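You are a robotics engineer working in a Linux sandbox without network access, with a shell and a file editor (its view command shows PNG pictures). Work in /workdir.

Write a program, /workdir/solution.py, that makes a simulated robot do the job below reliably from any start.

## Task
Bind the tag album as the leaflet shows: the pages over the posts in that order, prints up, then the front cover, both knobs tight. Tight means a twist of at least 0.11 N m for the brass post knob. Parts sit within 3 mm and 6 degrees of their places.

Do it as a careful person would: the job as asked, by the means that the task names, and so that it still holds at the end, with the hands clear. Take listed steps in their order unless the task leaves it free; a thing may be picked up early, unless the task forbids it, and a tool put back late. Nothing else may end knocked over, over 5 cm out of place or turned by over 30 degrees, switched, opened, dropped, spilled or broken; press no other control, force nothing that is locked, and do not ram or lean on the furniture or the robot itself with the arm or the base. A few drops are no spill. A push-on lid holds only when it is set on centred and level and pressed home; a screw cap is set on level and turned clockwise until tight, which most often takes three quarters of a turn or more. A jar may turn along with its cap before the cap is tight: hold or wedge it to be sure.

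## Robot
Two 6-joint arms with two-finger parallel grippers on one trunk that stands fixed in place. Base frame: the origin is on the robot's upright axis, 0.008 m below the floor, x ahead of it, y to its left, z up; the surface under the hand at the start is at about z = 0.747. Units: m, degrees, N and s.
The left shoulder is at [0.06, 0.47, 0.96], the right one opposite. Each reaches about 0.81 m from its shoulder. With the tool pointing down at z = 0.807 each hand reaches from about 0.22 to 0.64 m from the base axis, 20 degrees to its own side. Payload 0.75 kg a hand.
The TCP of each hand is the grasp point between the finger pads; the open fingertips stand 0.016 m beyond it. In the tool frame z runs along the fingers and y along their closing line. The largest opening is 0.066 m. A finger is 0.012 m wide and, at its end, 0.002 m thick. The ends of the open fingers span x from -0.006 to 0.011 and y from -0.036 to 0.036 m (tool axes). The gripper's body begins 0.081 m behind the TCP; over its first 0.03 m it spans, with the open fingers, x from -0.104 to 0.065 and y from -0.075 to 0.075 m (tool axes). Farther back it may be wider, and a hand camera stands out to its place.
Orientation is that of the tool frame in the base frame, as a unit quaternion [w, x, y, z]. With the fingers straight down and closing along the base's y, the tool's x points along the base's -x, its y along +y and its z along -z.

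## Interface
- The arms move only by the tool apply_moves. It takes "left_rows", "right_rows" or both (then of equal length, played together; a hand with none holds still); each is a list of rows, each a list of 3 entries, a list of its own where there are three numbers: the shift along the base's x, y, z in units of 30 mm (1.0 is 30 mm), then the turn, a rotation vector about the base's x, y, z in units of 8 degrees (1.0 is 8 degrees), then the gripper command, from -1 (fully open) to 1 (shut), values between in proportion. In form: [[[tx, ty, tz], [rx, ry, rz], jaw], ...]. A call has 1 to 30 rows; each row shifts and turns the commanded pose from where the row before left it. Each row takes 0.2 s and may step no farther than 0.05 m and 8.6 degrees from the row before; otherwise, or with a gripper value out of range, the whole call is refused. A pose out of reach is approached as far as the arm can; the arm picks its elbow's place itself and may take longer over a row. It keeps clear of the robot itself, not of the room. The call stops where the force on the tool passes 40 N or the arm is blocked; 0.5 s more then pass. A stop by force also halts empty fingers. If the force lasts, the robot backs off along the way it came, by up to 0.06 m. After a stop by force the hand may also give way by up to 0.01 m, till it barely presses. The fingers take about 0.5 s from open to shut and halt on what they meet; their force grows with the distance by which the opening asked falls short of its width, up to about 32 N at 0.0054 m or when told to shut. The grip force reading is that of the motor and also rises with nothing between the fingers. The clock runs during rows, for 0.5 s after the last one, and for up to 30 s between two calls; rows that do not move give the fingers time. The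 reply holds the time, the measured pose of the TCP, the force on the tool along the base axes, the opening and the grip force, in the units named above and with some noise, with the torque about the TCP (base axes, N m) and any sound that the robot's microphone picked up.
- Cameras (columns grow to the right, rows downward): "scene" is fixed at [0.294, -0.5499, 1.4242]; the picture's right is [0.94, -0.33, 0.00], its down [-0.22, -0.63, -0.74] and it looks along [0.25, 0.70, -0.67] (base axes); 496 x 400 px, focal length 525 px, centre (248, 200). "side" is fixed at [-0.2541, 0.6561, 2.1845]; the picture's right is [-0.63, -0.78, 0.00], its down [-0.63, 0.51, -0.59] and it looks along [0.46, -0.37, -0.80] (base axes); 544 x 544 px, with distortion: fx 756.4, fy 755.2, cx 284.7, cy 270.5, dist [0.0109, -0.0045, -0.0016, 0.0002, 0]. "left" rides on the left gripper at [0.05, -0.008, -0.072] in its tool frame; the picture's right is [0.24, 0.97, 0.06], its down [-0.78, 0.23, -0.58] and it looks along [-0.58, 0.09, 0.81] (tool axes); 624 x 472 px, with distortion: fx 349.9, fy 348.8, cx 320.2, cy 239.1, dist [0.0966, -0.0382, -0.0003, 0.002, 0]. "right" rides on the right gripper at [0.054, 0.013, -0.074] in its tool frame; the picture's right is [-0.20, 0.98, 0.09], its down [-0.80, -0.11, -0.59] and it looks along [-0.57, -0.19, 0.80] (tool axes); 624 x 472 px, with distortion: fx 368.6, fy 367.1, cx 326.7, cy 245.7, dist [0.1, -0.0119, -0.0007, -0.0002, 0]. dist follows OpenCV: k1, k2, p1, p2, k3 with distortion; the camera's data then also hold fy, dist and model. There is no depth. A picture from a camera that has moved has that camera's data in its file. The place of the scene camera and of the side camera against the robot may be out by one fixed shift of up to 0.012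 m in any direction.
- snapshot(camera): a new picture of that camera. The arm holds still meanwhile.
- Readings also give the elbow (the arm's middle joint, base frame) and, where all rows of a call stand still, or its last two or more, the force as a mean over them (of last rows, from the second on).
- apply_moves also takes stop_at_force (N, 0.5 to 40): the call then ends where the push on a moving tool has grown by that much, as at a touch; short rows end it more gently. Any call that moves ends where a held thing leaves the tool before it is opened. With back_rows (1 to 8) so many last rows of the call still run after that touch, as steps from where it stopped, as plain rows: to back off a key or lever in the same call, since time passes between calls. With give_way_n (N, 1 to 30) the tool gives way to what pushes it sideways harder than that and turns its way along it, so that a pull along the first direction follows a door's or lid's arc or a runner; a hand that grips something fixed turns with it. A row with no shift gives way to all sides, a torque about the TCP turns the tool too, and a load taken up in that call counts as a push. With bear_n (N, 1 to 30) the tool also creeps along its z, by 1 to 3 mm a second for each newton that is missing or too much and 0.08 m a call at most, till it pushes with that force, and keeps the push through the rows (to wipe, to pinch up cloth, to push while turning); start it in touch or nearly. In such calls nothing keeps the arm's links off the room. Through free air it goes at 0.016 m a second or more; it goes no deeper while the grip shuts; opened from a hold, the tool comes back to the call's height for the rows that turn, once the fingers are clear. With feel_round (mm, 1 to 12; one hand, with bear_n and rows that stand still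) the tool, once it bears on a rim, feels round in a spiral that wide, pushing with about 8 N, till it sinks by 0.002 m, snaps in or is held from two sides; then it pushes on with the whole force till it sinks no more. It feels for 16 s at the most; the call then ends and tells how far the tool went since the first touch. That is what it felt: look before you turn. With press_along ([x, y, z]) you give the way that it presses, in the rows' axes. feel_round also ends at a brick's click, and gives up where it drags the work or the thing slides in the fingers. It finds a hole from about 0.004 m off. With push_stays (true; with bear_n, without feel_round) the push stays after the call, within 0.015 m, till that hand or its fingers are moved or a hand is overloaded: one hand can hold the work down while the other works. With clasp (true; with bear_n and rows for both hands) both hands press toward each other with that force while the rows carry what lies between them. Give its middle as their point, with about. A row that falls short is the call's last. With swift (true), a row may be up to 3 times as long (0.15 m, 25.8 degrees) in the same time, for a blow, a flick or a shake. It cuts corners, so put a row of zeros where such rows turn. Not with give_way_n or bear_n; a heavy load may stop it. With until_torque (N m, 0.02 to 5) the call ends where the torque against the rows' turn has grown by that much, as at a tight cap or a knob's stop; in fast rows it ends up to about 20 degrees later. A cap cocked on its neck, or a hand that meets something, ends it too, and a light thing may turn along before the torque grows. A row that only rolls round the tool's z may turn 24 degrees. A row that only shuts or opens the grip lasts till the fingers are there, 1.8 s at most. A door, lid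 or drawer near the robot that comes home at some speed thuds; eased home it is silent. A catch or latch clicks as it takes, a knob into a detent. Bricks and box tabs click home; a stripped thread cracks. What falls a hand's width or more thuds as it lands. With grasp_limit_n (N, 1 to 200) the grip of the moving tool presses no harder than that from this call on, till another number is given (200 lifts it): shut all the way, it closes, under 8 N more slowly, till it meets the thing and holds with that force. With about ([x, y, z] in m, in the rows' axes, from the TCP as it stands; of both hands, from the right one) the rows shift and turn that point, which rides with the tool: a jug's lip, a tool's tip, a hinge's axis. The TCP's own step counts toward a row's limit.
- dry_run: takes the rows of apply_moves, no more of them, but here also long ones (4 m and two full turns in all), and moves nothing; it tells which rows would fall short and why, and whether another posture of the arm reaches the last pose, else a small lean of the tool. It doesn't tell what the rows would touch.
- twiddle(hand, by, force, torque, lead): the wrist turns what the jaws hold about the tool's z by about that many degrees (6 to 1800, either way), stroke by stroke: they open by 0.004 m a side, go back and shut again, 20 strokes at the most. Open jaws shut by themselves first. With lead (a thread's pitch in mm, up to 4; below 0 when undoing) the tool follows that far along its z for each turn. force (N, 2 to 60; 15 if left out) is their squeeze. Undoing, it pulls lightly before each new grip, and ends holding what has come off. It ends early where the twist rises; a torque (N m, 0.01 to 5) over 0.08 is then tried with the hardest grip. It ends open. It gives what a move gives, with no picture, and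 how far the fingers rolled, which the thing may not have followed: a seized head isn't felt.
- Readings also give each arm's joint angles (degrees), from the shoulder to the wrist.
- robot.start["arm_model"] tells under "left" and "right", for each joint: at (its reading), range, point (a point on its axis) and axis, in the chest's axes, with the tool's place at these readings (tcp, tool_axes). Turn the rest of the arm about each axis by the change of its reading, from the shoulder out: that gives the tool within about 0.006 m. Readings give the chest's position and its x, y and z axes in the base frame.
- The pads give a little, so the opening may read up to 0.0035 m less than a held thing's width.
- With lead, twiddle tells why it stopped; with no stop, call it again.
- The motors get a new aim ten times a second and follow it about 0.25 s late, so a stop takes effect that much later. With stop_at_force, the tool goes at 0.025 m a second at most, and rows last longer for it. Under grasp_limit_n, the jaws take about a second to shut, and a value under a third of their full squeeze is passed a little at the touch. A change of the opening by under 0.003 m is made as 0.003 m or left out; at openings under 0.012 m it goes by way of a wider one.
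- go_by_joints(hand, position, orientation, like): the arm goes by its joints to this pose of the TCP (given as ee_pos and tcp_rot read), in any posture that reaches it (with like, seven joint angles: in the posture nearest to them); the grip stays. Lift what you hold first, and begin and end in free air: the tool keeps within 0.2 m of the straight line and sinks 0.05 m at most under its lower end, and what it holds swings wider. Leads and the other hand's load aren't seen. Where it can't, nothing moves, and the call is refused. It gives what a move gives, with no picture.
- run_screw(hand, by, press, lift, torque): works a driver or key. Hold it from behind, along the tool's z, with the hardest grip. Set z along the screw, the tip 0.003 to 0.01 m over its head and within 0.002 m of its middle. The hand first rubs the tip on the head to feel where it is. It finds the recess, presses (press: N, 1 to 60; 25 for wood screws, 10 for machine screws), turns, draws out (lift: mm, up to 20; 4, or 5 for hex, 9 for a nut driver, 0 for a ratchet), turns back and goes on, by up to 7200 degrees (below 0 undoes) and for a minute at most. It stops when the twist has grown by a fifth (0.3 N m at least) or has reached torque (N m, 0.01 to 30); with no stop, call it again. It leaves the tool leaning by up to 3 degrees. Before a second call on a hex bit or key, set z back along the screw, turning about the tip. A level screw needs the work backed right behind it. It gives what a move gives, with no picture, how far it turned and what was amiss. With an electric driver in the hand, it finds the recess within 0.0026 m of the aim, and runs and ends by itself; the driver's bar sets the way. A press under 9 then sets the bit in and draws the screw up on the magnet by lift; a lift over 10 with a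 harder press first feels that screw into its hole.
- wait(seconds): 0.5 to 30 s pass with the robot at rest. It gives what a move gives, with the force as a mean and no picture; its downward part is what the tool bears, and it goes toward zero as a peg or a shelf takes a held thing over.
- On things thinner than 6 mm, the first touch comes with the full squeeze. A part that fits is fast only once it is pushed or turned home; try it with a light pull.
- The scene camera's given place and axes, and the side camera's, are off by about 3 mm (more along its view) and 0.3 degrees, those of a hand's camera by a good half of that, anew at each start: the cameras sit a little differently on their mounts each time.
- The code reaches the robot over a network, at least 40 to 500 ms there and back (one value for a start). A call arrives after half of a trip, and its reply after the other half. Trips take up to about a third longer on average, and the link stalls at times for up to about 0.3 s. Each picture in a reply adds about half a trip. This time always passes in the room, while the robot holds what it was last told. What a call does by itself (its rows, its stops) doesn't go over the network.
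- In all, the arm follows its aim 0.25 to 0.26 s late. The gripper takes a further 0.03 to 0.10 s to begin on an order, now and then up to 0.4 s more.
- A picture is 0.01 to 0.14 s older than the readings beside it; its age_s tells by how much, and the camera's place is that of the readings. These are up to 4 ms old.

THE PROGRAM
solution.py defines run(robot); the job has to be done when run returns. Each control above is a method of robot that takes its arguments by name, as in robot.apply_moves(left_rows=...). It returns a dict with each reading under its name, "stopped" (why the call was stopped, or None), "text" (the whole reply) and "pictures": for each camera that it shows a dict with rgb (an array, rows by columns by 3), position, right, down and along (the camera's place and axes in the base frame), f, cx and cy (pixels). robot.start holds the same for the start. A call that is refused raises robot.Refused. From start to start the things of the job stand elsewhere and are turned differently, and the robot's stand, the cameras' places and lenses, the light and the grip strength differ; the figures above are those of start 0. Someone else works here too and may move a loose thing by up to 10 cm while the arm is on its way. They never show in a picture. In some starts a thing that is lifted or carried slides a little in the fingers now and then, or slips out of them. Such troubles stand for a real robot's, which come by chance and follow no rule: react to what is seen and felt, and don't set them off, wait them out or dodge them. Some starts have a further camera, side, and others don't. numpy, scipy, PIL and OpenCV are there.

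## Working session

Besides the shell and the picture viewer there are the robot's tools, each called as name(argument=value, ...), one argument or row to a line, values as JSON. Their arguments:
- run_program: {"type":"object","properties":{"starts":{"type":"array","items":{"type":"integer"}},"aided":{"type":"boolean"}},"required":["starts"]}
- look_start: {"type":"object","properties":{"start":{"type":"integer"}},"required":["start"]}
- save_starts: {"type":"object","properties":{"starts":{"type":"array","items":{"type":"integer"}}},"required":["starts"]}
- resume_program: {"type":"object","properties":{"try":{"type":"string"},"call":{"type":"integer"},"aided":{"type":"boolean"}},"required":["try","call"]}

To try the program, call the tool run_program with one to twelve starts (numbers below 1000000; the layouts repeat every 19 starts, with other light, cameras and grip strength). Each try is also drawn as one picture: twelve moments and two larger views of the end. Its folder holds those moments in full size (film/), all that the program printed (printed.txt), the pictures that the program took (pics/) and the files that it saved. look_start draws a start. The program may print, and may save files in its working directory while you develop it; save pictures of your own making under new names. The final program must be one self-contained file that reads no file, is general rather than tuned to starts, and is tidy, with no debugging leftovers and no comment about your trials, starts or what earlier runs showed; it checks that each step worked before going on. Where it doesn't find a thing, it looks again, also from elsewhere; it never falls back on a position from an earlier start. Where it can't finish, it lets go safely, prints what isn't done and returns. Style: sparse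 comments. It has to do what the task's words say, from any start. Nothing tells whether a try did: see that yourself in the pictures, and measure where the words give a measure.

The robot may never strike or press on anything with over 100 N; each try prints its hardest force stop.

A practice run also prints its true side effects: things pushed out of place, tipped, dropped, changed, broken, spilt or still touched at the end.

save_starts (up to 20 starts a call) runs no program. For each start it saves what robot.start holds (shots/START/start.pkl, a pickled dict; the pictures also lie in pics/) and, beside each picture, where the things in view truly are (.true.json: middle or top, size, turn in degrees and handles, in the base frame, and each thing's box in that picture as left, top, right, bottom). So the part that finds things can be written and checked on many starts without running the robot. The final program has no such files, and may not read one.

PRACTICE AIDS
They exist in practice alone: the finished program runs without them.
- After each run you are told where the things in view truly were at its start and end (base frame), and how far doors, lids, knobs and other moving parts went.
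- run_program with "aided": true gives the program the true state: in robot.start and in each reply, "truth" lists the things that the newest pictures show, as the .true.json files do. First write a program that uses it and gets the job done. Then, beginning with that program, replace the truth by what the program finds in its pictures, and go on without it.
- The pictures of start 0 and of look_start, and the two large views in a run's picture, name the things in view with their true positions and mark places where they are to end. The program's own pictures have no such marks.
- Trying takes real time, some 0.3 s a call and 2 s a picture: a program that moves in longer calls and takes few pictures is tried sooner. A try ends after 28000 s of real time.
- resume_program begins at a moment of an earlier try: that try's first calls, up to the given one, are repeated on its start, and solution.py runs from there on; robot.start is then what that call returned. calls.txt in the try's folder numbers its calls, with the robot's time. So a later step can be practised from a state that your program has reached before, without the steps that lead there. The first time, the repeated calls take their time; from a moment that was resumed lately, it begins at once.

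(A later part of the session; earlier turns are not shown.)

run_program(
  starts=[40001,40002,40003,40004,40005,40006,40007,40008,40009,40010,40011,40012],
)

```text
start 40001: the program ran to its end; ended at 1228 s after 815 calls; force stops 0; side effects: none; picture: runs/068_start40001/film.png
truly, at the start (base frame, m): album back cover middle [0.492, -0.025, 0.769], turned -92.0 degrees; blue album page middle [0.607, 0.174, 0.763], turned -105.0 degrees; yellow album page middle [0.459, 0.262, 0.763], turned -68.0 degrees; red album page middle [0.477, -0.226, 0.763], turned -114.0 degrees; green album page middle [0.481, -0.114, 0.763], turned 100.0 degrees; pink album page middle [0.473, 0.151, 0.763], turned -98.0 degrees; purple album page middle [0.615, -0.115, 0.763], turned 101.0 degrees; orange album page middle [0.615, -0.222, 0.763], turned 59.0 degrees; album front cover middle [0.591, 0.281, 0.763], turned -65.0 degrees; brass post knob middle [0.602, -0.315, 0.76], turned -149.0 degrees; brass post knob middle [0.492, -0.313, 0.76], turned -162.0 degrees; page board middle [0.532, 0.215, 0.752], turned -81.0 degrees; cover board middle [0.544, -0.205, 0.753], turned -90.0 degrees; leaflet middle [0.805, 0.145, 0.877], turned -84.0 degrees
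truly, at the end (base frame, m): album back cover middle [0.305, -0.003, 0.769], turned 0.0 degrees; blue album page middle [0.305, 0.002, 0.751], turned 0.0 degrees; yellow album page middle [0.305, 0.001, 0.756], turned 0.0 degrees; red album page middle [0.305, 0.002, 0.76], turned 0.0 degrees; green album page middle [0.305, 0.002, 0.765], turned 0.0 degrees; pink album page middle [0.305, 0.002, 0.769], turned -1.0 degrees; purple album page middle [0.305, 0.001, 0.774], turned -1.0 degrees; orange album page middle [0.304, 0.002, 0.778], turned -1.0 degrees; album front cover middle [0.305, -0.002, 0.783], turned -1.0 degrees; brass post knob middle [0.286, -0.034, 0.792], turned 97.0 degrees; brass post knob middle [0.287, 0.028, 0.792], turned 74.0 degrees; page board middle [0.532, 0.216, 0.752], turned -81.0 degrees; cover board middle [0.544, -0.205, 0.753], turned -90.0 degrees; yellow t-shirt middle [0.393, -0.692, 0.772], its own corners (two of the hem, then the upper outer ends) [[0.457, -0.706, 0.746], [0.423, -0.62, 0.746], [0.391, -0.595, 0.745], [0.443, -0.771, 0.745]], the middle of its top edge [0.293, -0.677, 0.746], 20% lying open
The album is bound.

start 40002: the program ran to its end; ended at 1310 s after 854 calls; force stops 0; side effects: none; picture: runs/068_start40002/film.png
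truly, at the start (base frame, m): album back cover middle [0.483, 0.078, 0.758], turned 24.0 degrees; blue album page middle [0.595, 0.252, 0.75], turned -83.0 degrees; yellow album page middle [0.464, 0.24, 0.75], turned -91.0 degrees; red album page middle [0.584, 0.352, 0.75], turned 101.0 degrees; green album page middle [0.444, -0.152, 0.75], turned -69.0 degrees; pink album page middle [0.448, 0.348, 0.75], turned -58.0 degrees; purple album page middle [0.594, -0.169, 0.75], turned 71.0 degrees; orange album page middle [0.465, -0.045, 0.75], turned 68.0 degrees; album front cover middle [0.609, -0.062, 0.75], turned -94.0 degrees; brass post knob middle [0.552, -0.262, 0.747], turned -125.0 degrees; brass post knob middle [0.433, -0.245, 0.747], turned 88.0 degrees; cover board middle [0.521, -0.143, 0.74], turned -97.0 degrees; page board middle [0.517, 0.299, 0.74], turned -85.0 degrees
truly, at the end (base frame, m): album back cover middle [0.305, 0.001, 0.758], turned -2.0 degrees; blue album page middle [0.305, 0.004, 0.74], turned -2.0 degrees; yellow album page middle [0.306, 0.005, 0.744], turned -2.0 degrees; red album page middle [0.306, 0.005, 0.749], turned -2.0 degrees; green album page middle [0.306, 0.005, 0.753], turned -1.0 degrees; pink album page middle [0.305, 0.005, 0.758], turned -2.0 degrees; purple album page middle [0.306, 0.005, 0.763], turned -2.0 degrees; orange album page middle [0.305, 0.005, 0.767], turned -2.0 degrees; album front cover middle [0.305, 0.001, 0.772], turned -2.0 degrees; brass post knob middle [0.287, 0.034, 0.782], turned -82.0 degrees; brass post knob middle [0.285, -0.03, 0.782], turned 127.0 degrees; page board middle [0.517, 0.299, 0.74], turned -85.0 degrees; cover board middle [0.521, -0.144, 0.74], turned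 -97.0 degrees; yellow t-shirt middle [0.343, -0.619, 0.76], its own corners (two of the hem, then the upper outer ends) [[0.406, -0.637, 0.734], [0.377, -0.55, 0.734], [0.346, -0.523, 0.733], [0.388, -0.701, 0.733]], the middle of its top edge [0.243, -0.599, 0.734], 20% lying open
The album is bound.

start 40003: the program ran to its end; ended at 1444 s after 947 calls; force stops 0; side effects: none; picture: runs/068_start40003/film.png
truly, at the start (base frame, m): album back cover middle [0.526, 0.023, 0.762], turned 21.0 degrees; blue album page middle [0.509, -0.226, 0.756], turned 121.0 degrees; yellow album page middle [0.477, -0.129, 0.756], turned 114.0 degrees; red album page middle [0.648, -0.192, 0.756], turned -85.0 degrees; green album page middle [0.616, 0.304, 0.757], turned 114.0 degrees; pink album page middle [0.628, 0.212, 0.757], turned -82.0 degrees; purple album page middle [0.624, -0.087, 0.756], turned -74.0 degrees; orange album page middle [0.475, 0.283, 0.757], turned -81.0 degrees; album front cover middle [0.488, 0.186, 0.757], turned -93.0 degrees; brass post knob middle [0.62, -0.278, 0.753], turned -54.0 degrees; brass post knob middle [0.52, -0.294, 0.753], turned -142.0 degrees; page board middle [0.549, 0.249, 0.747], turned -80.0 degrees; cover board middle [0.572, -0.192, 0.747], turned -75.0 degrees
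truly, at the end (base frame, m): album back cover middle [0.315, 0.004, 0.762], turned -8.0 degrees; blue album page middle [0.315, 0.007, 0.746], turned -8.0 degrees; yellow album page middle [0.315, 0.008, 0.75], turned -9.0 degrees; red album page middle [0.315, 0.008, 0.754], turned -9.0 degrees; green album page middle [0.315, 0.008, 0.758], turned -9.0 degrees; pink album page middle [0.315, 0.008, 0.763], turned -9.0 degrees; purple album page middle [0.315, 0.007, 0.767], turned -8.0 degrees; orange album page middle [0.315, 0.008, 0.771], turned -9.0 degrees; album front cover middle [0.314, 0.004, 0.775], turned -8.0 degrees; brass post knob middle [0.293, -0.022, 0.784], turned 42.0 degrees; brass post knob middle [0.302, 0.035, 0.784], turned -78.0 degrees; page board middle [0.549, 0.249, 0.747], turned -80.0 degrees; cover board middle [0.572, -0.192, 0.747], turned -75.0 degrees; yellow t-shirt middle [0.42, -0.667, 0.767], its own corners (two of the hem, then the upper outer ends) [[0.484, -0.682, 0.741], [0.45, -0.596, 0.741], [0.418, -0.571, 0.74], [0.469, -0.747, 0.74]], the middle of its top edge [0.319, -0.652, 0.741], 20% lying open
The album is bound.

start 40004: the program ran to its end; ended at 1312 s after 857 calls; force stops 0; side effects: none; picture: runs/068_start40004/film.png
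truly, at the start (base frame, m): album back cover middle [0.509, 0.129, 0.77], turned -103.0 degrees; blue album page middle [0.44, 0.246, 0.764], turned -110.0 degrees; yellow album page middle [0.595, -0.088, 0.764], turned -77.0 degrees; red album page middle [0.588, 0.229, 0.764], turned 94.0 degrees; green album page middle [0.602, -0.19, 0.764], turned 115.0 degrees; pink album page middle [0.451, 0.336, 0.764], turned 84.0 degrees; purple album page middle [0.594, 0.335, 0.764], turned -96.0 degrees; orange album page middle [0.461, -0.091, 0.764], turned 91.0 degrees; album front cover middle [0.464, -0.2, 0.764], turned -106.0 degrees; brass post knob middle [0.607, -0.26, 0.761], turned -91.0 degrees; brass post knob middle [0.466, -0.275, 0.761], turned 106.0 degrees; cover board middle [0.533, -0.179, 0.754], turned -87.0 degrees; page board middle [0.514, 0.287, 0.754], turned -95.0 degrees
truly, at the end (base frame, m): album back cover middle [0.308, 0.004, 0.77], turned 1.0 degrees; blue album page middle [0.308, 0.008, 0.753], turned 1.0 degrees; yellow album page middle [0.308, 0.009, 0.757], turned 1.0 degrees; red album page middle [0.308, 0.009, 0.762], turned 1.0 degrees; green album page middle [0.307, 0.009, 0.766], turned 1.0 degrees; pink album page middle [0.308, 0.009, 0.77], turned 1.0 degrees; purple album page middle [0.308, 0.008, 0.775], turned 1.0 degrees; orange album page middle [0.307, 0.009, 0.779], turned 1.0 degrees; album front cover middle [0.307, 0.005, 0.784], turned 1.0 degrees; brass post knob middle [0.289, 0.035, 0.793], turned -6.0 degrees; brass post knob middle [0.29, -0.027, 0.793], turned 178.0 degrees; page board middle [0.514, 0.287, 0.754], turned -95.0 degrees; cover board middle [0.533, -0.179, 0.754], turned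 -87.0 degrees; yellow t-shirt middle [0.377, -0.629, 0.773], its own corners (two of the hem, then the upper outer ends) [[0.441, -0.644, 0.747], [0.408, -0.558, 0.747], [0.376, -0.533, 0.747], [0.425, -0.709, 0.747]], the middle of its top edge [0.276, -0.613, 0.747], 20% lying open
The album is bound.

start 40005: the program ran to its end; ended at 1139 s after 906 calls; force stops 0; side effects: none; picture: runs/068_start40005/film.png
truly, at the start (base frame, m): album back cover middle [0.506, 0.014, 0.769], turned -92.0 degrees; blue album page middle [0.579, 0.164, 0.762], turned -101.0 degrees; yellow album page middle [0.599, 0.263, 0.762], turned 56.0 degrees; red album page middle [0.46, 0.298, 0.762], turned 91.0 degrees; green album page middle [0.626, -0.183, 0.761], turned -101.0 degrees; pink album page middle [0.608, -0.093, 0.761], turned 68.0 degrees; purple album page middle [0.47, -0.117, 0.761], turned -97.0 degrees; orange album page middle [0.431, 0.2, 0.762], turned 104.0 degrees; album front cover middle [0.474, -0.206, 0.761], turned 102.0 degrees; brass post knob middle [0.589, -0.262, 0.758], turned -148.0 degrees; brass post knob middle [0.509, -0.263, 0.758], turned -148.0 degrees; page board middle [0.515, 0.234, 0.751], turned -105.0 degrees; cover board middle [0.549, -0.182, 0.75], turned -82.0 degrees
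truly, at the end (base frame, m): album back cover middle [0.309, 0.002, 0.769], turned -3.0 degrees; blue album page middle [0.309, 0.006, 0.75], turned -3.0 degrees; yellow album page middle [0.309, 0.006, 0.755], turned -4.0 degrees; red album page middle [0.309, 0.006, 0.76], turned -4.0 degrees; green album page middle [0.309, 0.006, 0.764], turned -4.0 degrees; pink album page middle [0.309, 0.007, 0.769], turned -3.0 degrees; purple album page middle [0.309, 0.006, 0.774], turned -3.0 degrees; orange album page middle [0.309, 0.005, 0.779], turned -3.0 degrees; album front cover middle [0.308, 0.001, 0.784], turned -3.0 degrees; brass post knob middle [0.288, -0.03, 0.794], turned 50.0 degrees; brass post knob middle [0.291, 0.036, 0.794], turned -119.0 degrees; page board middle [0.515, 0.234, 0.751], turned -105.0 degrees; cover board middle [0.548, -0.184, 0.75], turned -82.0 degrees; yellow t-shirt middle [0.397, -0.671, 0.77], its own corners (two of the hem, then the upper outer ends) [[0.461, -0.685, 0.744], [0.426, -0.599, 0.744], [0.394, -0.575, 0.743], [0.446, -0.75, 0.743]], the middle of its top edge [0.296, -0.656, 0.744], 20% lying open
The album is bound.

start 40006: the program ran to its end; ended at 1117 s after 779 calls; force stops 0; side effects: none; picture: runs/068_start40006/film.png
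truly, at the start (base frame, m): album back cover middle [0.535, 0.045, 0.77], turned -94.0 degrees; blue album page middle [0.46, 0.279, 0.764], turned 83.0 degrees; yellow album page middle [0.604, 0.304, 0.764], turned 99.0 degrees; red album page middle [0.501, -0.119, 0.765], turned 68.0 degrees; green album page middle [0.493, -0.209, 0.765], turned -126.0 degrees; pink album page middle [0.484, 0.18, 0.764], turned 101.0 degrees; purple album page middle [0.615, -0.231, 0.765], turned -112.0 degrees; orange album page middle [0.634, -0.126, 0.765], turned -84.0 degrees; album front cover middle [0.62, 0.211, 0.764], turned -88.0 degrees; brass post knob middle [0.573, -0.292, 0.761], turned 162.0 degrees; brass post knob middle [0.491, -0.3, 0.761], turned -121.0 degrees; cover board middle [0.555, -0.205, 0.754], turned -97.0 degrees; page board middle [0.54, 0.241, 0.754], turned -80.0 degrees
truly, at the end (base frame, m): album back cover middle [0.315, 0.001, 0.77], turned -1.0 degrees; blue album page middle [0.315, 0.006, 0.753], turned -1.0 degrees; yellow album page middle [0.315, 0.006, 0.757], turned -1.0 degrees; red album page middle [0.315, 0.005, 0.762], turned -1.0 degrees; green album page middle [0.314, 0.006, 0.766], turned -2.0 degrees; pink album page middle [0.314, 0.006, 0.77], turned -2.0 degrees; purple album page middle [0.314, 0.005, 0.775], turned -2.0 degrees; orange album page middle [0.314, 0.005, 0.779], turned -2.0 degrees; album front cover middle [0.315, 0.001, 0.784], turned -1.0 degrees; brass post knob middle [0.297, 0.032, 0.793], turned -22.0 degrees; brass post knob middle [0.296, -0.028, 0.793], turned 48.0 degrees; page board middle [0.54, 0.241, 0.754], turned -80.0 degrees; cover board middle [0.555, -0.205, 0.754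], turned -97.0 degrees; yellow t-shirt middle [0.409, -0.678, 0.774], its own corners (two of the hem, then the upper outer ends) [[0.473, -0.692, 0.748], [0.439, -0.606, 0.748], [0.407, -0.581, 0.747], [0.458, -0.757, 0.747]], the middle of its top edge [0.308, -0.663, 0.748], 20% lying open
The album is bound.

start 40007: the program ran to its end; ended at 1115 s after 831 calls; force stops 0; side effects: none; picture: runs/068_start40007/film.png
truly, at the start (base frame, m): album back cover middle [0.547, -0.044, 0.758], turned -130.0 degrees; blue album page middle [0.481, -0.345, 0.754], turned -94.0 degrees; yellow album page middle [0.492, 0.194, 0.752], turned 68.0 degrees; red album page middle [0.641, 0.179, 0.752], turned 69.0 degrees; green album page middle [0.48, 0.099, 0.752], turned -91.0 degrees; pink album page middle [0.63, 0.083, 0.752], turned 79.0 degrees; purple album page middle [0.628, -0.238, 0.754], turned 67.0 degrees; orange album page middle [0.628, -0.345, 0.754], turned 78.0 degrees; album front cover middle [0.484, -0.247, 0.754], turned -74.0 degrees; brass post knob middle [0.613, -0.438, 0.75], turned -23.0 degrees; brass post knob middle [0.526, -0.401, 0.75], turned 128.0 degrees; cover board middle [0.552, -0.329, 0.743], turned -89.0 degrees; page board middle [0.556, 0.137, 0.743], turned -96.0 degrees
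truly, at the end (base frame, m): album back cover middle [0.299, -0.004, 0.758], turned 0.0 degrees; blue album page middle [0.299, -0.001, 0.742], turned 0.0 degrees; yellow album page middle [0.299, 0.0, 0.746], turned 1.0 degrees; red album page middle [0.299, 0.0, 0.75], turned 1.0 degrees; green album page middle [0.299, -0.001, 0.754], turned 0.0 degrees; pink album page middle [0.299, -0.001, 0.759], turned 1.0 degrees; purple album page middle [0.298, 0.0, 0.763], turned 0.0 degrees; orange album page middle [0.298, 0.0, 0.767], turned 0.0 degrees; album front cover middle [0.298, -0.004, 0.771], turned 0.0 degrees; brass post knob middle [0.282, -0.033, 0.78], turned 140.0 degrees; brass post knob middle [0.282, 0.025, 0.78], turned -82.0 degrees; cover board middle [0.552, -0.329, 0.743], turned -89.0 degrees; page board middle [0.557, 0.137, 0.743], turned -96.0 degrees
The album is bound.

start 40008: the program ran to its end; ended at 1099 s after 815 calls; force stops 0; side effects: none; picture: runs/068_start40008/film.png
truly, at the start (base frame, m): album back cover middle [0.509, 0.032, 0.773], turned -10.0 degrees; blue album page middle [0.519, 0.209, 0.768], turned -58.0 degrees; yellow album page middle [0.626, -0.108, 0.767], turned 90.0 degrees; red album page middle [0.614, -0.202, 0.767], turned -71.0 degrees; green album page middle [0.631, 0.326, 0.768], turned -90.0 degrees; pink album page middle [0.645, 0.222, 0.768], turned 107.0 degrees; purple album page middle [0.506, 0.309, 0.768], turned -42.0 degrees; orange album page middle [0.481, -0.093, 0.767], turned 85.0 degrees; album front cover middle [0.473, -0.186, 0.767], turned 85.0 degrees; brass post knob middle [0.598, -0.268, 0.763], turned -170.0 degrees; brass post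 knob middle [0.486, -0.258, 0.763], turned 123.0 degrees; cover board middle [0.541, -0.176, 0.757], turned -95.0 degrees; page board middle [0.576, 0.264, 0.757], turned -83.0 degrees
truly, at the end (base frame, m): album back cover middle [0.306, -0.003, 0.773], turned 1.0 degrees; blue album page middle [0.306, 0.001, 0.756], turned 1.0 degrees; yellow album page middle [0.305, 0.001, 0.76], turned 1.0 degrees; red album page middle [0.305, 0.0, 0.765], turned 1.0 degrees; green album page middle [0.306, 0.001, 0.769], turned 1.0 degrees; pink album page middle [0.306, 0.001, 0.774], turned 1.0 degrees; purple album page middle [0.306, 0.0, 0.778], turned 0.0 degrees; orange album page middle [0.305, 0.0, 0.782], turned 1.0 degrees; album front cover middle [0.305, -0.004, 0.787], turned 1.0 degrees; brass post knob middle [0.287, 0.027, 0.797], turned -79.0 degrees; brass post knob middle [0.288, -0.034, 0.797], turned -91.0 degrees; page board middle [0.575, 0.266, 0.757], turned -83.0 degrees; cover board middle [0.541, -0.177, 0.757], turned -96.0 degrees; yellow t-shirt middle [0.367, -0.639, 0.777], its own corners (two of the hem, then the upper outer ends) [[0.429, -0.657, 0.75], [0.401, -0.57, 0.75], [0.371, -0.543, 0.75], [0.41, -0.721, 0.75]], the middle of its top edge [0.267, -0.617, 0.75], 20% lying open
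The album is bound.

start 40009: the program ran to its end; ended at 1141 s after 855 calls; force stops 0; side effects: none; picture: runs/068_start40009/film.png
truly, at the start (base frame, m): album back cover middle [0.48, 0.092, 0.762], turned 95.0 degrees; blue album page middle [0.596, 0.339, 0.757], turned 102.0 degrees; yellow album page middle [0.611, 0.239, 0.757], turned 99.0 degrees; red album page middle [0.607, -0.16, 0.755], turned -69.0 degrees; green album page middle [0.461, 0.318, 0.757], turned -71.0 degrees; pink album page middle [0.456, -0.185, 0.755], turned -74.0 degrees; purple album page middle [0.443, -0.085, 0.755], turned 78.0 degrees; orange album page middle [0.475, 0.214, 0.757], turned 114.0 degrees; album front cover middle [0.588, -0.059, 0.756], turned 101.0 degrees; brass post knob middle [0.585, -0.26, 0.752], turned -171.0 degrees; brass post knob middle [0.505, -0.273, 0.752], turned 73.0 degrees; page board middle [0.531, 0.275, 0.746], turned -80.0 degrees; cover board middle [0.527, -0.153, 0.745], turned -81.0 degrees; leaflet middle [0.796, 0.081, 0.87], turned -92.0 degrees
truly, at the end (base frame, m): album back cover middle [0.309, -0.003, 0.761], turned 0.0 degrees; blue album page middle [0.309, 0.001, 0.744], turned 0.0 degrees; yellow album page middle [0.309, 0.001, 0.749], turned 1.0 degrees; red album page middle [0.309, 0.001, 0.753], turned 1.0 degrees; green album page middle [0.308, 0.0, 0.757], turned 0.0 degrees; pink album page middle [0.309, 0.0, 0.762], turned 1.0 degrees; purple album page middle [0.309, 0.0, 0.766], turned 1.0 degrees; orange album page middle [0.308, 0.0, 0.771], turned 0.0 degrees; album front cover middle [0.309, -0.004, 0.775], turned 1.0 degrees; brass post knob middle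 [0.29, 0.028, 0.785], turned 67.0 degrees; brass post knob middle [0.291, -0.034, 0.785], turned -143.0 degrees; page board middle [0.531, 0.275, 0.746], turned -80.0 degrees; cover board middle [0.527, -0.153, 0.745], turned -81.0 degrees; yellow t-shirt middle [0.331, -0.615, 0.765], its own corners (two of the hem, then the upper outer ends) [[0.394, -0.633, 0.739], [0.366, -0.546, 0.739], [0.336, -0.519, 0.738], [0.374, -0.697, 0.738]], the middle of its top edge [0.231, -0.593, 0.739], 20% lying open
The album is bound.

start 40010: the program ran to its end; ended at 1498 s after 899 calls; force stops 0; side effects: none; picture: runs/068_start40010/film.png
truly, at the start (base frame, m): album back cover middle [0.474, 0.016, 0.761], turned -167.0 degrees; blue album page middle [0.609, -0.188, 0.755], turned -97.0 degrees; yellow album page middle [0.526, 0.25, 0.753], turned -63.0 degrees; red album page middle [0.51, 0.15, 0.753], turned 86.0 degrees; green album page middle [0.483, -0.167, 0.755], turned 79.0 degrees; pink album page middle [0.637, 0.123, 0.753], turned 73.0 degrees; purple album page middle [0.595, -0.287, 0.755], turned -90.0 degrees; orange album page middle [0.464, -0.262, 0.755], turned -110.0 degrees; album front cover middle [0.667, 0.217, 0.754], turned -100.0 degrees; brass post knob middle [0.539, -0.368, 0.751], turned 176.0 degrees; brass post knob middle [0.459, -0.334, 0.751], turned -110.0 degrees; cover board middle [0.531, -0.258, 0.744], turned -99.0 degrees
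truly, at the end (base frame, m): album back cover middle [0.299, -0.007, 0.761], turned -2.0 degrees; blue album page middle [0.299, -0.002, 0.743], turned -2.0 degrees; yellow album page middle [0.3, -0.002, 0.748], turned -2.0 degrees; red album page middle [0.3, -0.002, 0.752], turned -2.0 degrees; green album page middle [0.299, -0.002, 0.757], turned -2.0 degrees; pink album page middle [0.298, -0.003, 0.762], turned -2.0 degrees; purple album page middle [0.298, -0.003, 0.767], turned -2.0 degrees; orange album page middle [0.299, -0.002, 0.771], turned -2.0 degrees; album front cover middle [0.299, -0.006, 0.776], turned -2.0 degrees; brass post knob middle [0.281, 0.027, 0.786], turned -41.0 degrees; brass post knob middle [0.278, -0.039, 0.786], turned 28.0 degrees; cover board middle [0.531, -0.258, 0.744], turned -99.0 degrees; page board middle [0.582, 0.184, 0.743], turned -102.0 degrees; yellow t-shirt middle [0.292, -0.697, 0.763], its own corners (two of the hem, then the upper outer ends) [[0.353, -0.721, 0.737], [0.332, -0.632, 0.737], [0.305, -0.602, 0.736], [0.328, -0.783, 0.736]], the middle of its top edge [0.195, -0.667, 0.737], 20% lying open
The album is bound.

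start 40011: the program ran to its end; ended at 1318 s after 919 calls; force stops 0; side effects: none; picture: runs/068_start40011/film.png
truly, at the start (base frame, m): album back cover middle [0.514, -0.048, 0.77], turned -38.0 degrees; blue album page middle [0.66, -0.184, 0.763], turned 85.0 degrees; yellow album page middle [0.51, -0.264, 0.763], turned -81.0 degrees; red album page middle [0.639, 0.159, 0.761], turned -78.0 degrees; green album page middle [0.489, 0.14, 0.761], turned 87.0 degrees; pink album page middle [0.625, 0.253, 0.761], turned -59.0 degrees; purple album page middle [0.52, -0.178, 0.763], turned -83.0 degrees; orange album page middle [0.658, -0.276, 0.763], turned 104.0 degrees; album front cover middle [0.478, 0.236, 0.762], turned -70.0 degrees; brass post knob middle [0.631, -0.333, 0.76], turned -175.0 degrees; brass post knob middle [0.51, -0.319, 0.76], turned 35.0 degrees; page board middle [0.552, 0.198, 0.751], turned -84.0 degrees; cover board middle [0.581, -0.258, 0.752], turned -94.0 degrees
truly, at the end (base frame, m): album back cover middle [0.303, 0.0, 0.77], turned -2.0 degrees; blue album page middle [0.303, 0.005, 0.752], turned -2.0 degrees; yellow album page middle [0.303, 0.005, 0.756], turned -2.0 degrees; red album page middle [0.303, 0.005, 0.761], turned -2.0 degrees; green album page middle [0.303, 0.005, 0.766], turned -2.0 degrees; pink album page middle [0.303, 0.005, 0.771], turned -2.0 degrees; purple album page middle [0.303, 0.004, 0.775], turned -2.0 degrees; orange album page middle [0.303, 0.004, 0.78], turned -2.0 degrees; album front cover middle [0.303, 0.0, 0.785], turned -2.0 degrees; brass post knob middle [0.283, -0.033, 0.795], turned -13.0 degrees; brass post knob middle [0.285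, 0.033, 0.795], turned 25.0 degrees; page board middle [0.552, 0.198, 0.751], turned -84.0 degrees; cover board middle [0.581, -0.258, 0.752], turned -94.0 degrees; yellow t-shirt middle [0.413, -0.724, 0.772], its own corners (two of the hem, then the upper outer ends) [[0.476, -0.739, 0.746], [0.443, -0.654, 0.746], [0.412, -0.628, 0.745], [0.461, -0.804, 0.745]], the middle of its top edge [0.312, -0.709, 0.746], 20% lying open
The album is bound.

start 40012: the program ran to its end; ended at 1086 s after 751 calls; force stops 0; side effects: none; picture: runs/068_start40012/film.png
truly, at the start (base frame, m): album back cover middle [0.461, -0.04, 0.764], turned -50.0 degrees; blue album page middle [0.632, -0.208, 0.758], turned -78.0 degrees; yellow album page middle [0.499, -0.217, 0.758], turned 60.0 degrees; red album page middle [0.628, -0.31, 0.758], turned 113.0 degrees; green album page middle [0.501, 0.198, 0.759], turned -107.0 degrees; pink album page middle [0.614, 0.063, 0.759], turned 55.0 degrees; purple album page middle [0.472, 0.104, 0.759], turned -96.0 degrees; orange album page middle [0.494, -0.319, 0.758], turned -62.0 degrees; album front cover middle [0.645, 0.151, 0.759], turned -102.0 degrees; brass post knob middle [0.626, -0.4, 0.754], turned -44.0 degrees; brass post knob middle [0.541, -0.378, 0.754], turned -92.0 degrees; page board middle [0.556, 0.13, 0.748], turned -108.0 degrees; cover board middle [0.563, -0.297, 0.747], turned -87.0 degrees
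truly, at the end (base frame, m): album back cover middle [0.309, 0.002, 0.764], turned -1.0 degrees; blue album page middle [0.309, 0.006, 0.747], turned -1.0 degrees; yellow album page middle [0.309, 0.006, 0.751], turned -1.0 degrees; red album page middle [0.309, 0.006, 0.756], turned -1.0 degrees; green album page middle [0.309, 0.005, 0.76], turned -1.0 degrees; pink album page middle [0.309, 0.006, 0.765], turned -1.0 degrees; purple album page middle [0.309, 0.005, 0.769], turned -1.0 degrees; orange album page middle [0.308, 0.005, 0.774], turned -1.0 degrees; album front cover middle [0.308, 0.001, 0.778], turned -1.0 degrees; brass post knob middle [0.29, -0.029, 0.788], turned -59.0 degrees; brass post knob middle [0.291, 0.033, 0.788], turned -102.0 degrees; cover board middle [0.563, -0.297, 0.747], turned -87.0 degrees; page board middle [0.556, 0.13, 0.748], turned -108.0 degrees
The album is bound.
```

```bash
cd /workdir && cmp solution.py final_v2.py && cmp solution.py runs/068_start40001/solution.py; cat dev/t90.py; ls runs/068_start40001; sed -n '600,603p' runs/068_start40001/calls.txt | cut -c1-300; for r in runs/068_*; do echo $r $(ls $r/pics/*.png | wc -l) $(grep -ci "stopped\|thud\|held thing" $r/calls.txt); done
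```

```text
import glob,cv2,json,numpy as np
num=lambda f:int(f.split('/')[-1].split('_')[0])
ims=[]
for d in sorted(glob.glob('runs/04[78]_*')):
    fs=sorted(glob.glob(d+'/pics/*.png'),key=num)
    im=cv2.resize(cv2.imread(d+'/pics/000_scene.png')[:310,226:],(378,434),interpolation=cv2.INTER_CUBIC); cv2.putText(im,d[-5:],(5,20),0,0.6,(0,0,255),2); ims.append(im)
    T=[]
    for f in fs:
        if num(f)>33:
            t=cv2.resize(cv2.imread(f),(156,118),interpolation=cv2.INTER_AREA); cv2.putText(t,f.split('/')[-1][:-4],(2,11),0,0.38,(0,255,255),1); T.append(t)
    T+=[T[0]*0]*(-len(T)%12)
    cv2.imwrite(f'v/all_{d[-5:]}.png',np.vstack([np.hstack(T[i:i+12]) for i in range(0,len(T),12)]))
cv2.imwrite('v/leaflets.png',np.vstack([np.hstack(ims[i:i+4]) for i in range(0,12,4)]))
calls.txt
film
film.png
pics
printed.txt
solution.py
600 941.8 s apply_moves
601 943.7 s apply_moves
602 945.6 s apply_moves
603 947.4 s apply_moves
runs/068_start40001 123 0
runs/068_start40002 127 0
runs/068_start40003 124 0
runs/068_start40004 141 0
runs/068_start40005 118 0
runs/068_start40006 119 0
runs/068_start40007 128 0
runs/068_start40008 119 0
runs/068_start40009 133 0
runs/068_start40010 124 0
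runs/068_start40011 127 0
runs/068_start40012 122 0
```

View /workdir/runs/068_start40003/film.png

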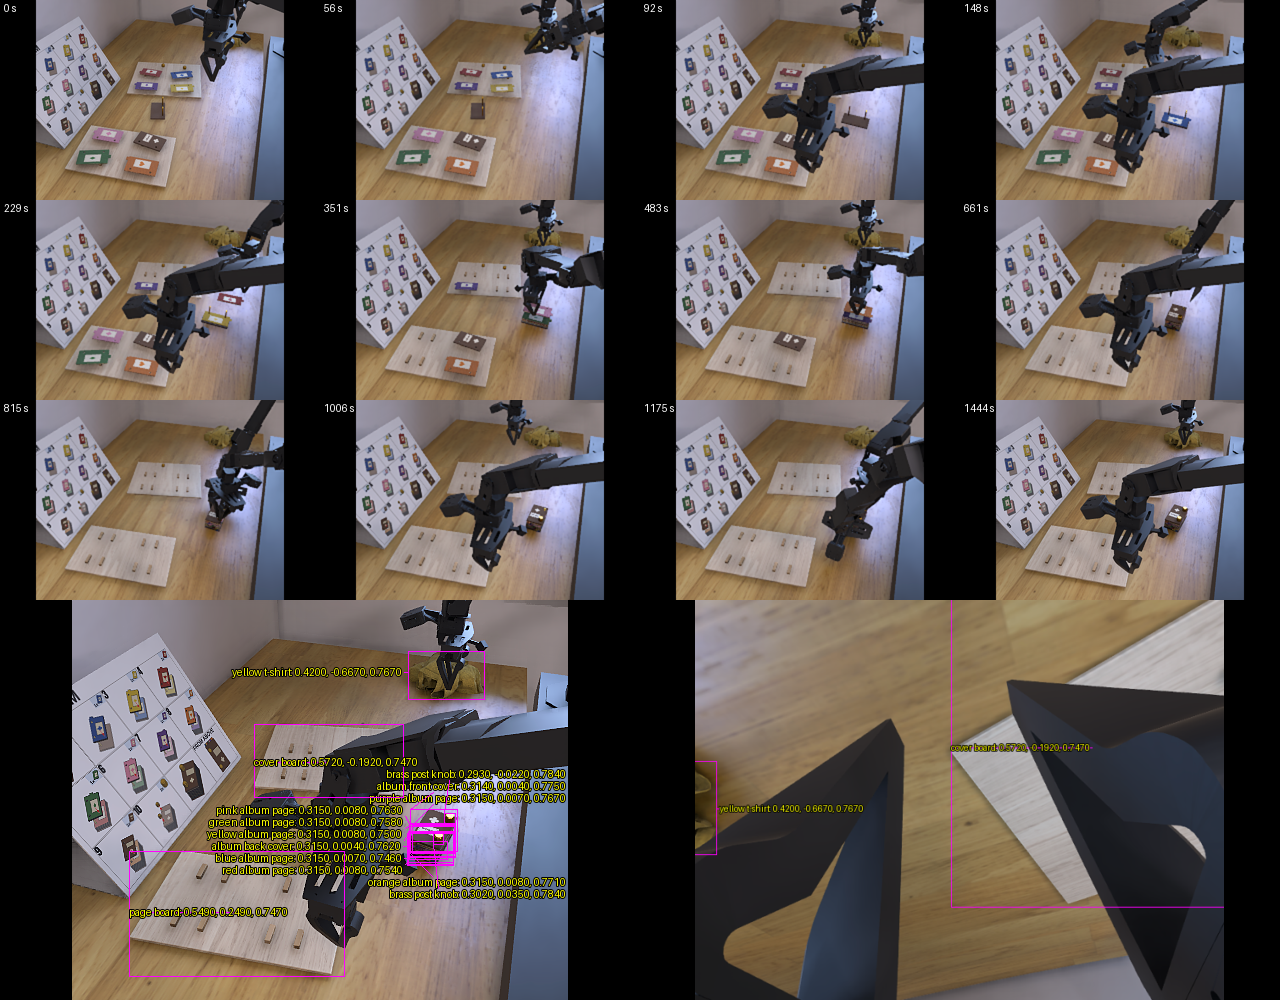

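```bash
cd /workdir && sed -i "s#runs/04\[78\]_\*#runs/068_*#" dev/t90.py && python3 dev/t90.py && cat > dev/t102.py <<'E'
import glob,json,numpy as np
num=lambda f:int(f.split('/')[-1].split('_')[0])
for d in sorted(glob.glob('runs/068_*')):
    fs=[f for f in sorted(glob.glob(d+'/pics/*.json'),key=num) if num(f)>44 and 'true' not in f]
    J=[json.load(open(f)) for f in fs]; z=np.array([j['position'][2] for j in J])
    print(d[-5:],len(fs),[num(f) for f,h in zip(fs,z) if h>0.975])
E
python3 dev/t102.py
```

```text
40001 98 [45, 373, 648]
40002 102 [45, 355, 645, 648, 650, 652]
40003 99 [45, 385, 701]
40004 117 [45, 47, 357, 660, 662, 664, 666, 668, 670, 672, 674, 677, 679, 681, 683, 686, 688, 690, 692]
40005 93 [46, 358, 665]
40006 94 [46, 356, 588]
40007 102 [269, 271, 403, 674, 676]
40008 94 [46, 365, 625]
40009 107 [61]
40010 99 [46, 399, 663]
40011 101 [375, 692]
40012 96 [393, 609]
```

View /workdir/v/leaflets.png

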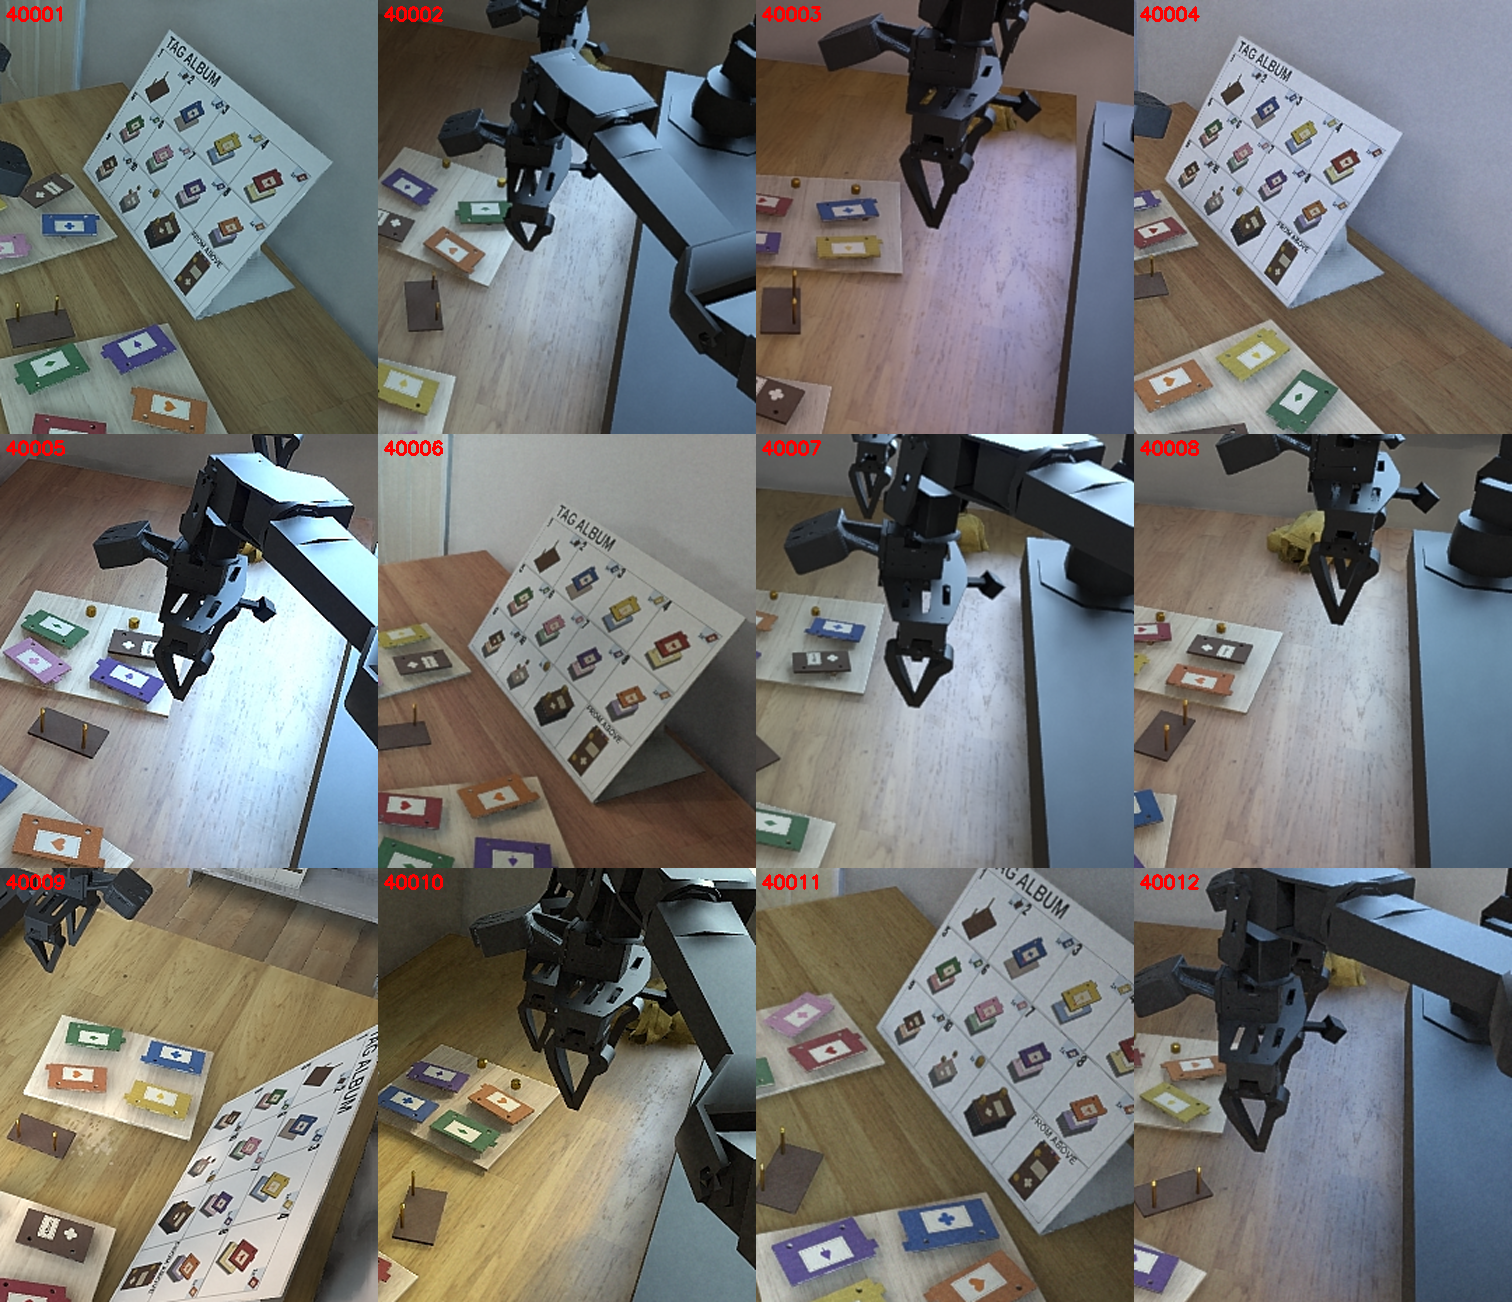

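```bash
cd /workdir && python3 - <<'E'
import glob,cv2,json,numpy as np
num=lambda f:int(f.split('/')[-1].split('_')[0])
ims=[]
for s in 2,3,5,7,8,10,12:
    im=cv2.resize(cv2.imread(f'runs/068_start{40000+s}/pics/000_scene.png')[:340,:230],(276,408),interpolation=cv2.INTER_CUBIC); cv2.putText(im,str(40000+s),(5,20),0,0.6,(0,0,255),2); ims.append(im)
ims.append(ims[0]*0)
cv2.imwrite('v/leaflets2.png',np.vstack([np.hstack(ims[:4]),np.hstack(ims[4:])]))
d='runs/068_start40009'; fs=[f for f in sorted(glob.glob(d+'/pics/*.json'),key=num) if num(f)>33 and 'true' not in f]
print([(num(f),round(json.load(open(f))['position'][2],3)) for f in fs if json.load(open(f))['position'][2]>0.955])
T=[]
for s,lo,hi,skip in ((40002,640,700,()),(40004,640,720,range(663,691)),(40007,235,300,()),(40007,660,700,())):
    row=[]
    for f in sorted(glob.glob(f'runs/068_start{s}/pics/*.png'),key=num):
        if lo<=num(f)<=hi and num(f) not in skip:
            t=cv2.resize(cv2.imread(f),(180,136),interpolation=cv2.INTER_AREA); cv2.putText(t,f'{s%100} '+f.split('/')[-1][:-4],(2,11),0,0.4,(0,255,255),1); row.append(t)
    T+=row+[row[0]*0]*(-len(row)%9)
cv2.imwrite('v/events.png',np.vstack([np.hstack(T[i:i+9]) for i in range(0,len(T),9)]))
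E
```

```text
[(35, 0.972), (42, 1.055), (44, 0.995), (61, 0.989), (383, 0.975), (614, 0.97)]
```

View /workdir/v/leaflets2.png

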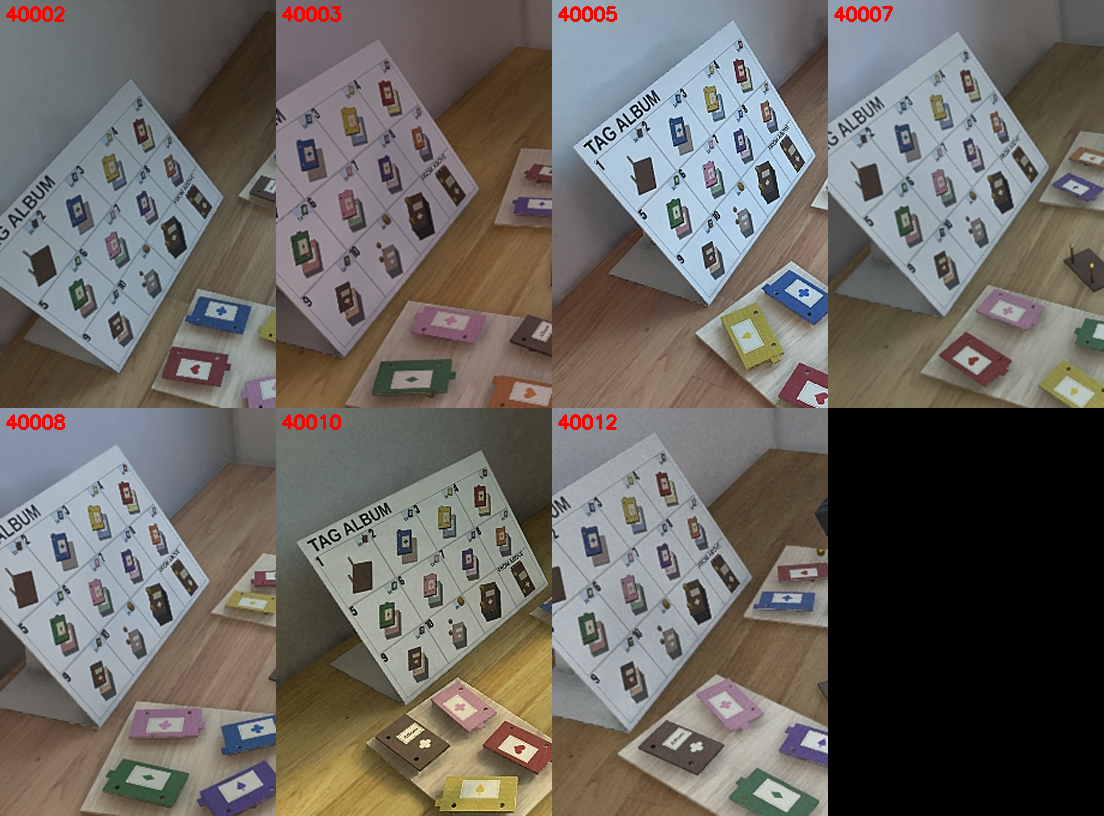

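View /workdir/v/events.png

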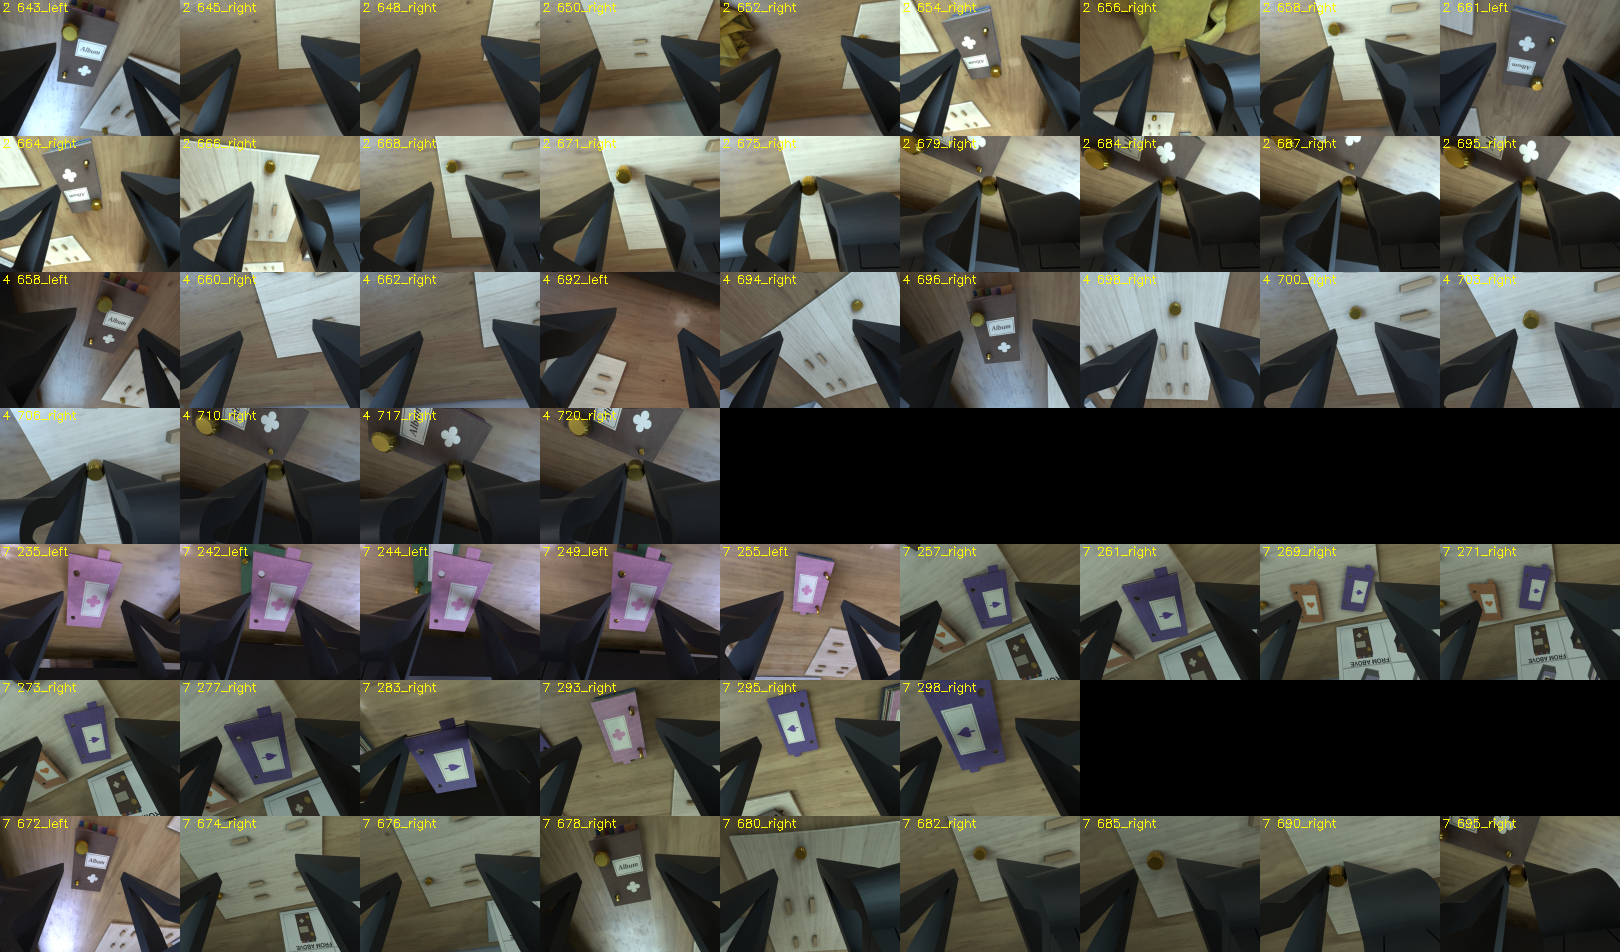

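```bash
cd /workdir && python3 - <<'E'
import glob,cv2,json,numpy as np
num=lambda f:int(f.split('/')[-1].split('_')[0])
T=[]
for f in sorted(glob.glob('runs/068_start40009/pics/*.png'),key=num):
    if 44<=num(f)<=95:
        t=cv2.resize(cv2.imread(f),(208,157),interpolation=cv2.INTER_AREA); cv2.putText(t,f.split('/')[-1][:-4],(2,11),0,0.4,(0,255,255),1); T.append(t)
T+=[T[0]*0]*(-len(T)%6)
cv2.imwrite('v/events2.png',np.vstack([np.hstack(T[i:i+6]) for i in range(0,len(T),6)]))
E
sed -n '46,63p' runs/068_start40009/calls.txt | tr '\n' ';'; echo; sed -n '259,271p' runs/068_start40007/calls.txt | tr '\n' ';'; echo; cmp solution.py runs/068_start40012/solution.py && echo same; grep -n "#" solution.py | cut -c1-150
```

```text
46 61.8 s apply_moves;47 64.6 s apply_moves;48 65.4 s apply_moves;49 66.6 s apply_moves;50 68.2 s apply_moves;51 68.2 s snapshot;52 70.7 s apply_moves;53 70.7 s snapshot;54 72.5 s apply_moves;55 74.3 s apply_moves;56 75.9 s apply_moves;57 76.0 s snapshot;58 78.3 s apply_moves;59 79.7 s apply_moves;60 82.3 s apply_moves;61 83.9 s apply_moves;62 84.0 s snapshot;63 86.0 s apply_moves;
259 388.0 s snapshot;260 389.8 s apply_moves;261 391.4 s apply_moves;262 394.0 s apply_moves;263 395.8 s apply_moves;264 396.9 s apply_moves;265 397.0 s snapshot;266 398.5 s apply_moves;267 398.6 s snapshot;268 400.1 s apply_moves;269 401.6 s apply_moves;270 403.0 s apply_moves;271 404.6 s apply_moves;
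same
21:# ---------------------------------------------------------------- geometry
95:# ---------------------------------------------------------------- the parts' proportions
96:# Lengths are nominal; the common scale of the parts is measured at each start.
97:# A part's frame lies in the middle of its top face, with the holes toward -x.
168:# ---------------------------------------------------------------- pictures
528:# ---------------------------------------------------------------- the arms
538:# Sections through a finger: z, half width, inner face and outer face.
540:# Outer corners of the hand, and the front and top of the robot's own base plate with a margin.
578:        # Lag filter: errors of the commanded pose (6), sag gains (3), a local joint bias (6) and friction (6).
785:            # Small steps stick, so each joint takes a run-up.
833:# ---------------------------------------------------------------- the parts' places and the calibration
935:# ---------------------------------------------------------------- moving about and finding things
1058:    # ------------------------------------------------------------ the first look round
1127:    # ------------------------------------------------------------ keeping track of things
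1267:# ---------------------------------------------------------------- taking and putting down
1509:# ---------------------------------------------------------------- the job
```

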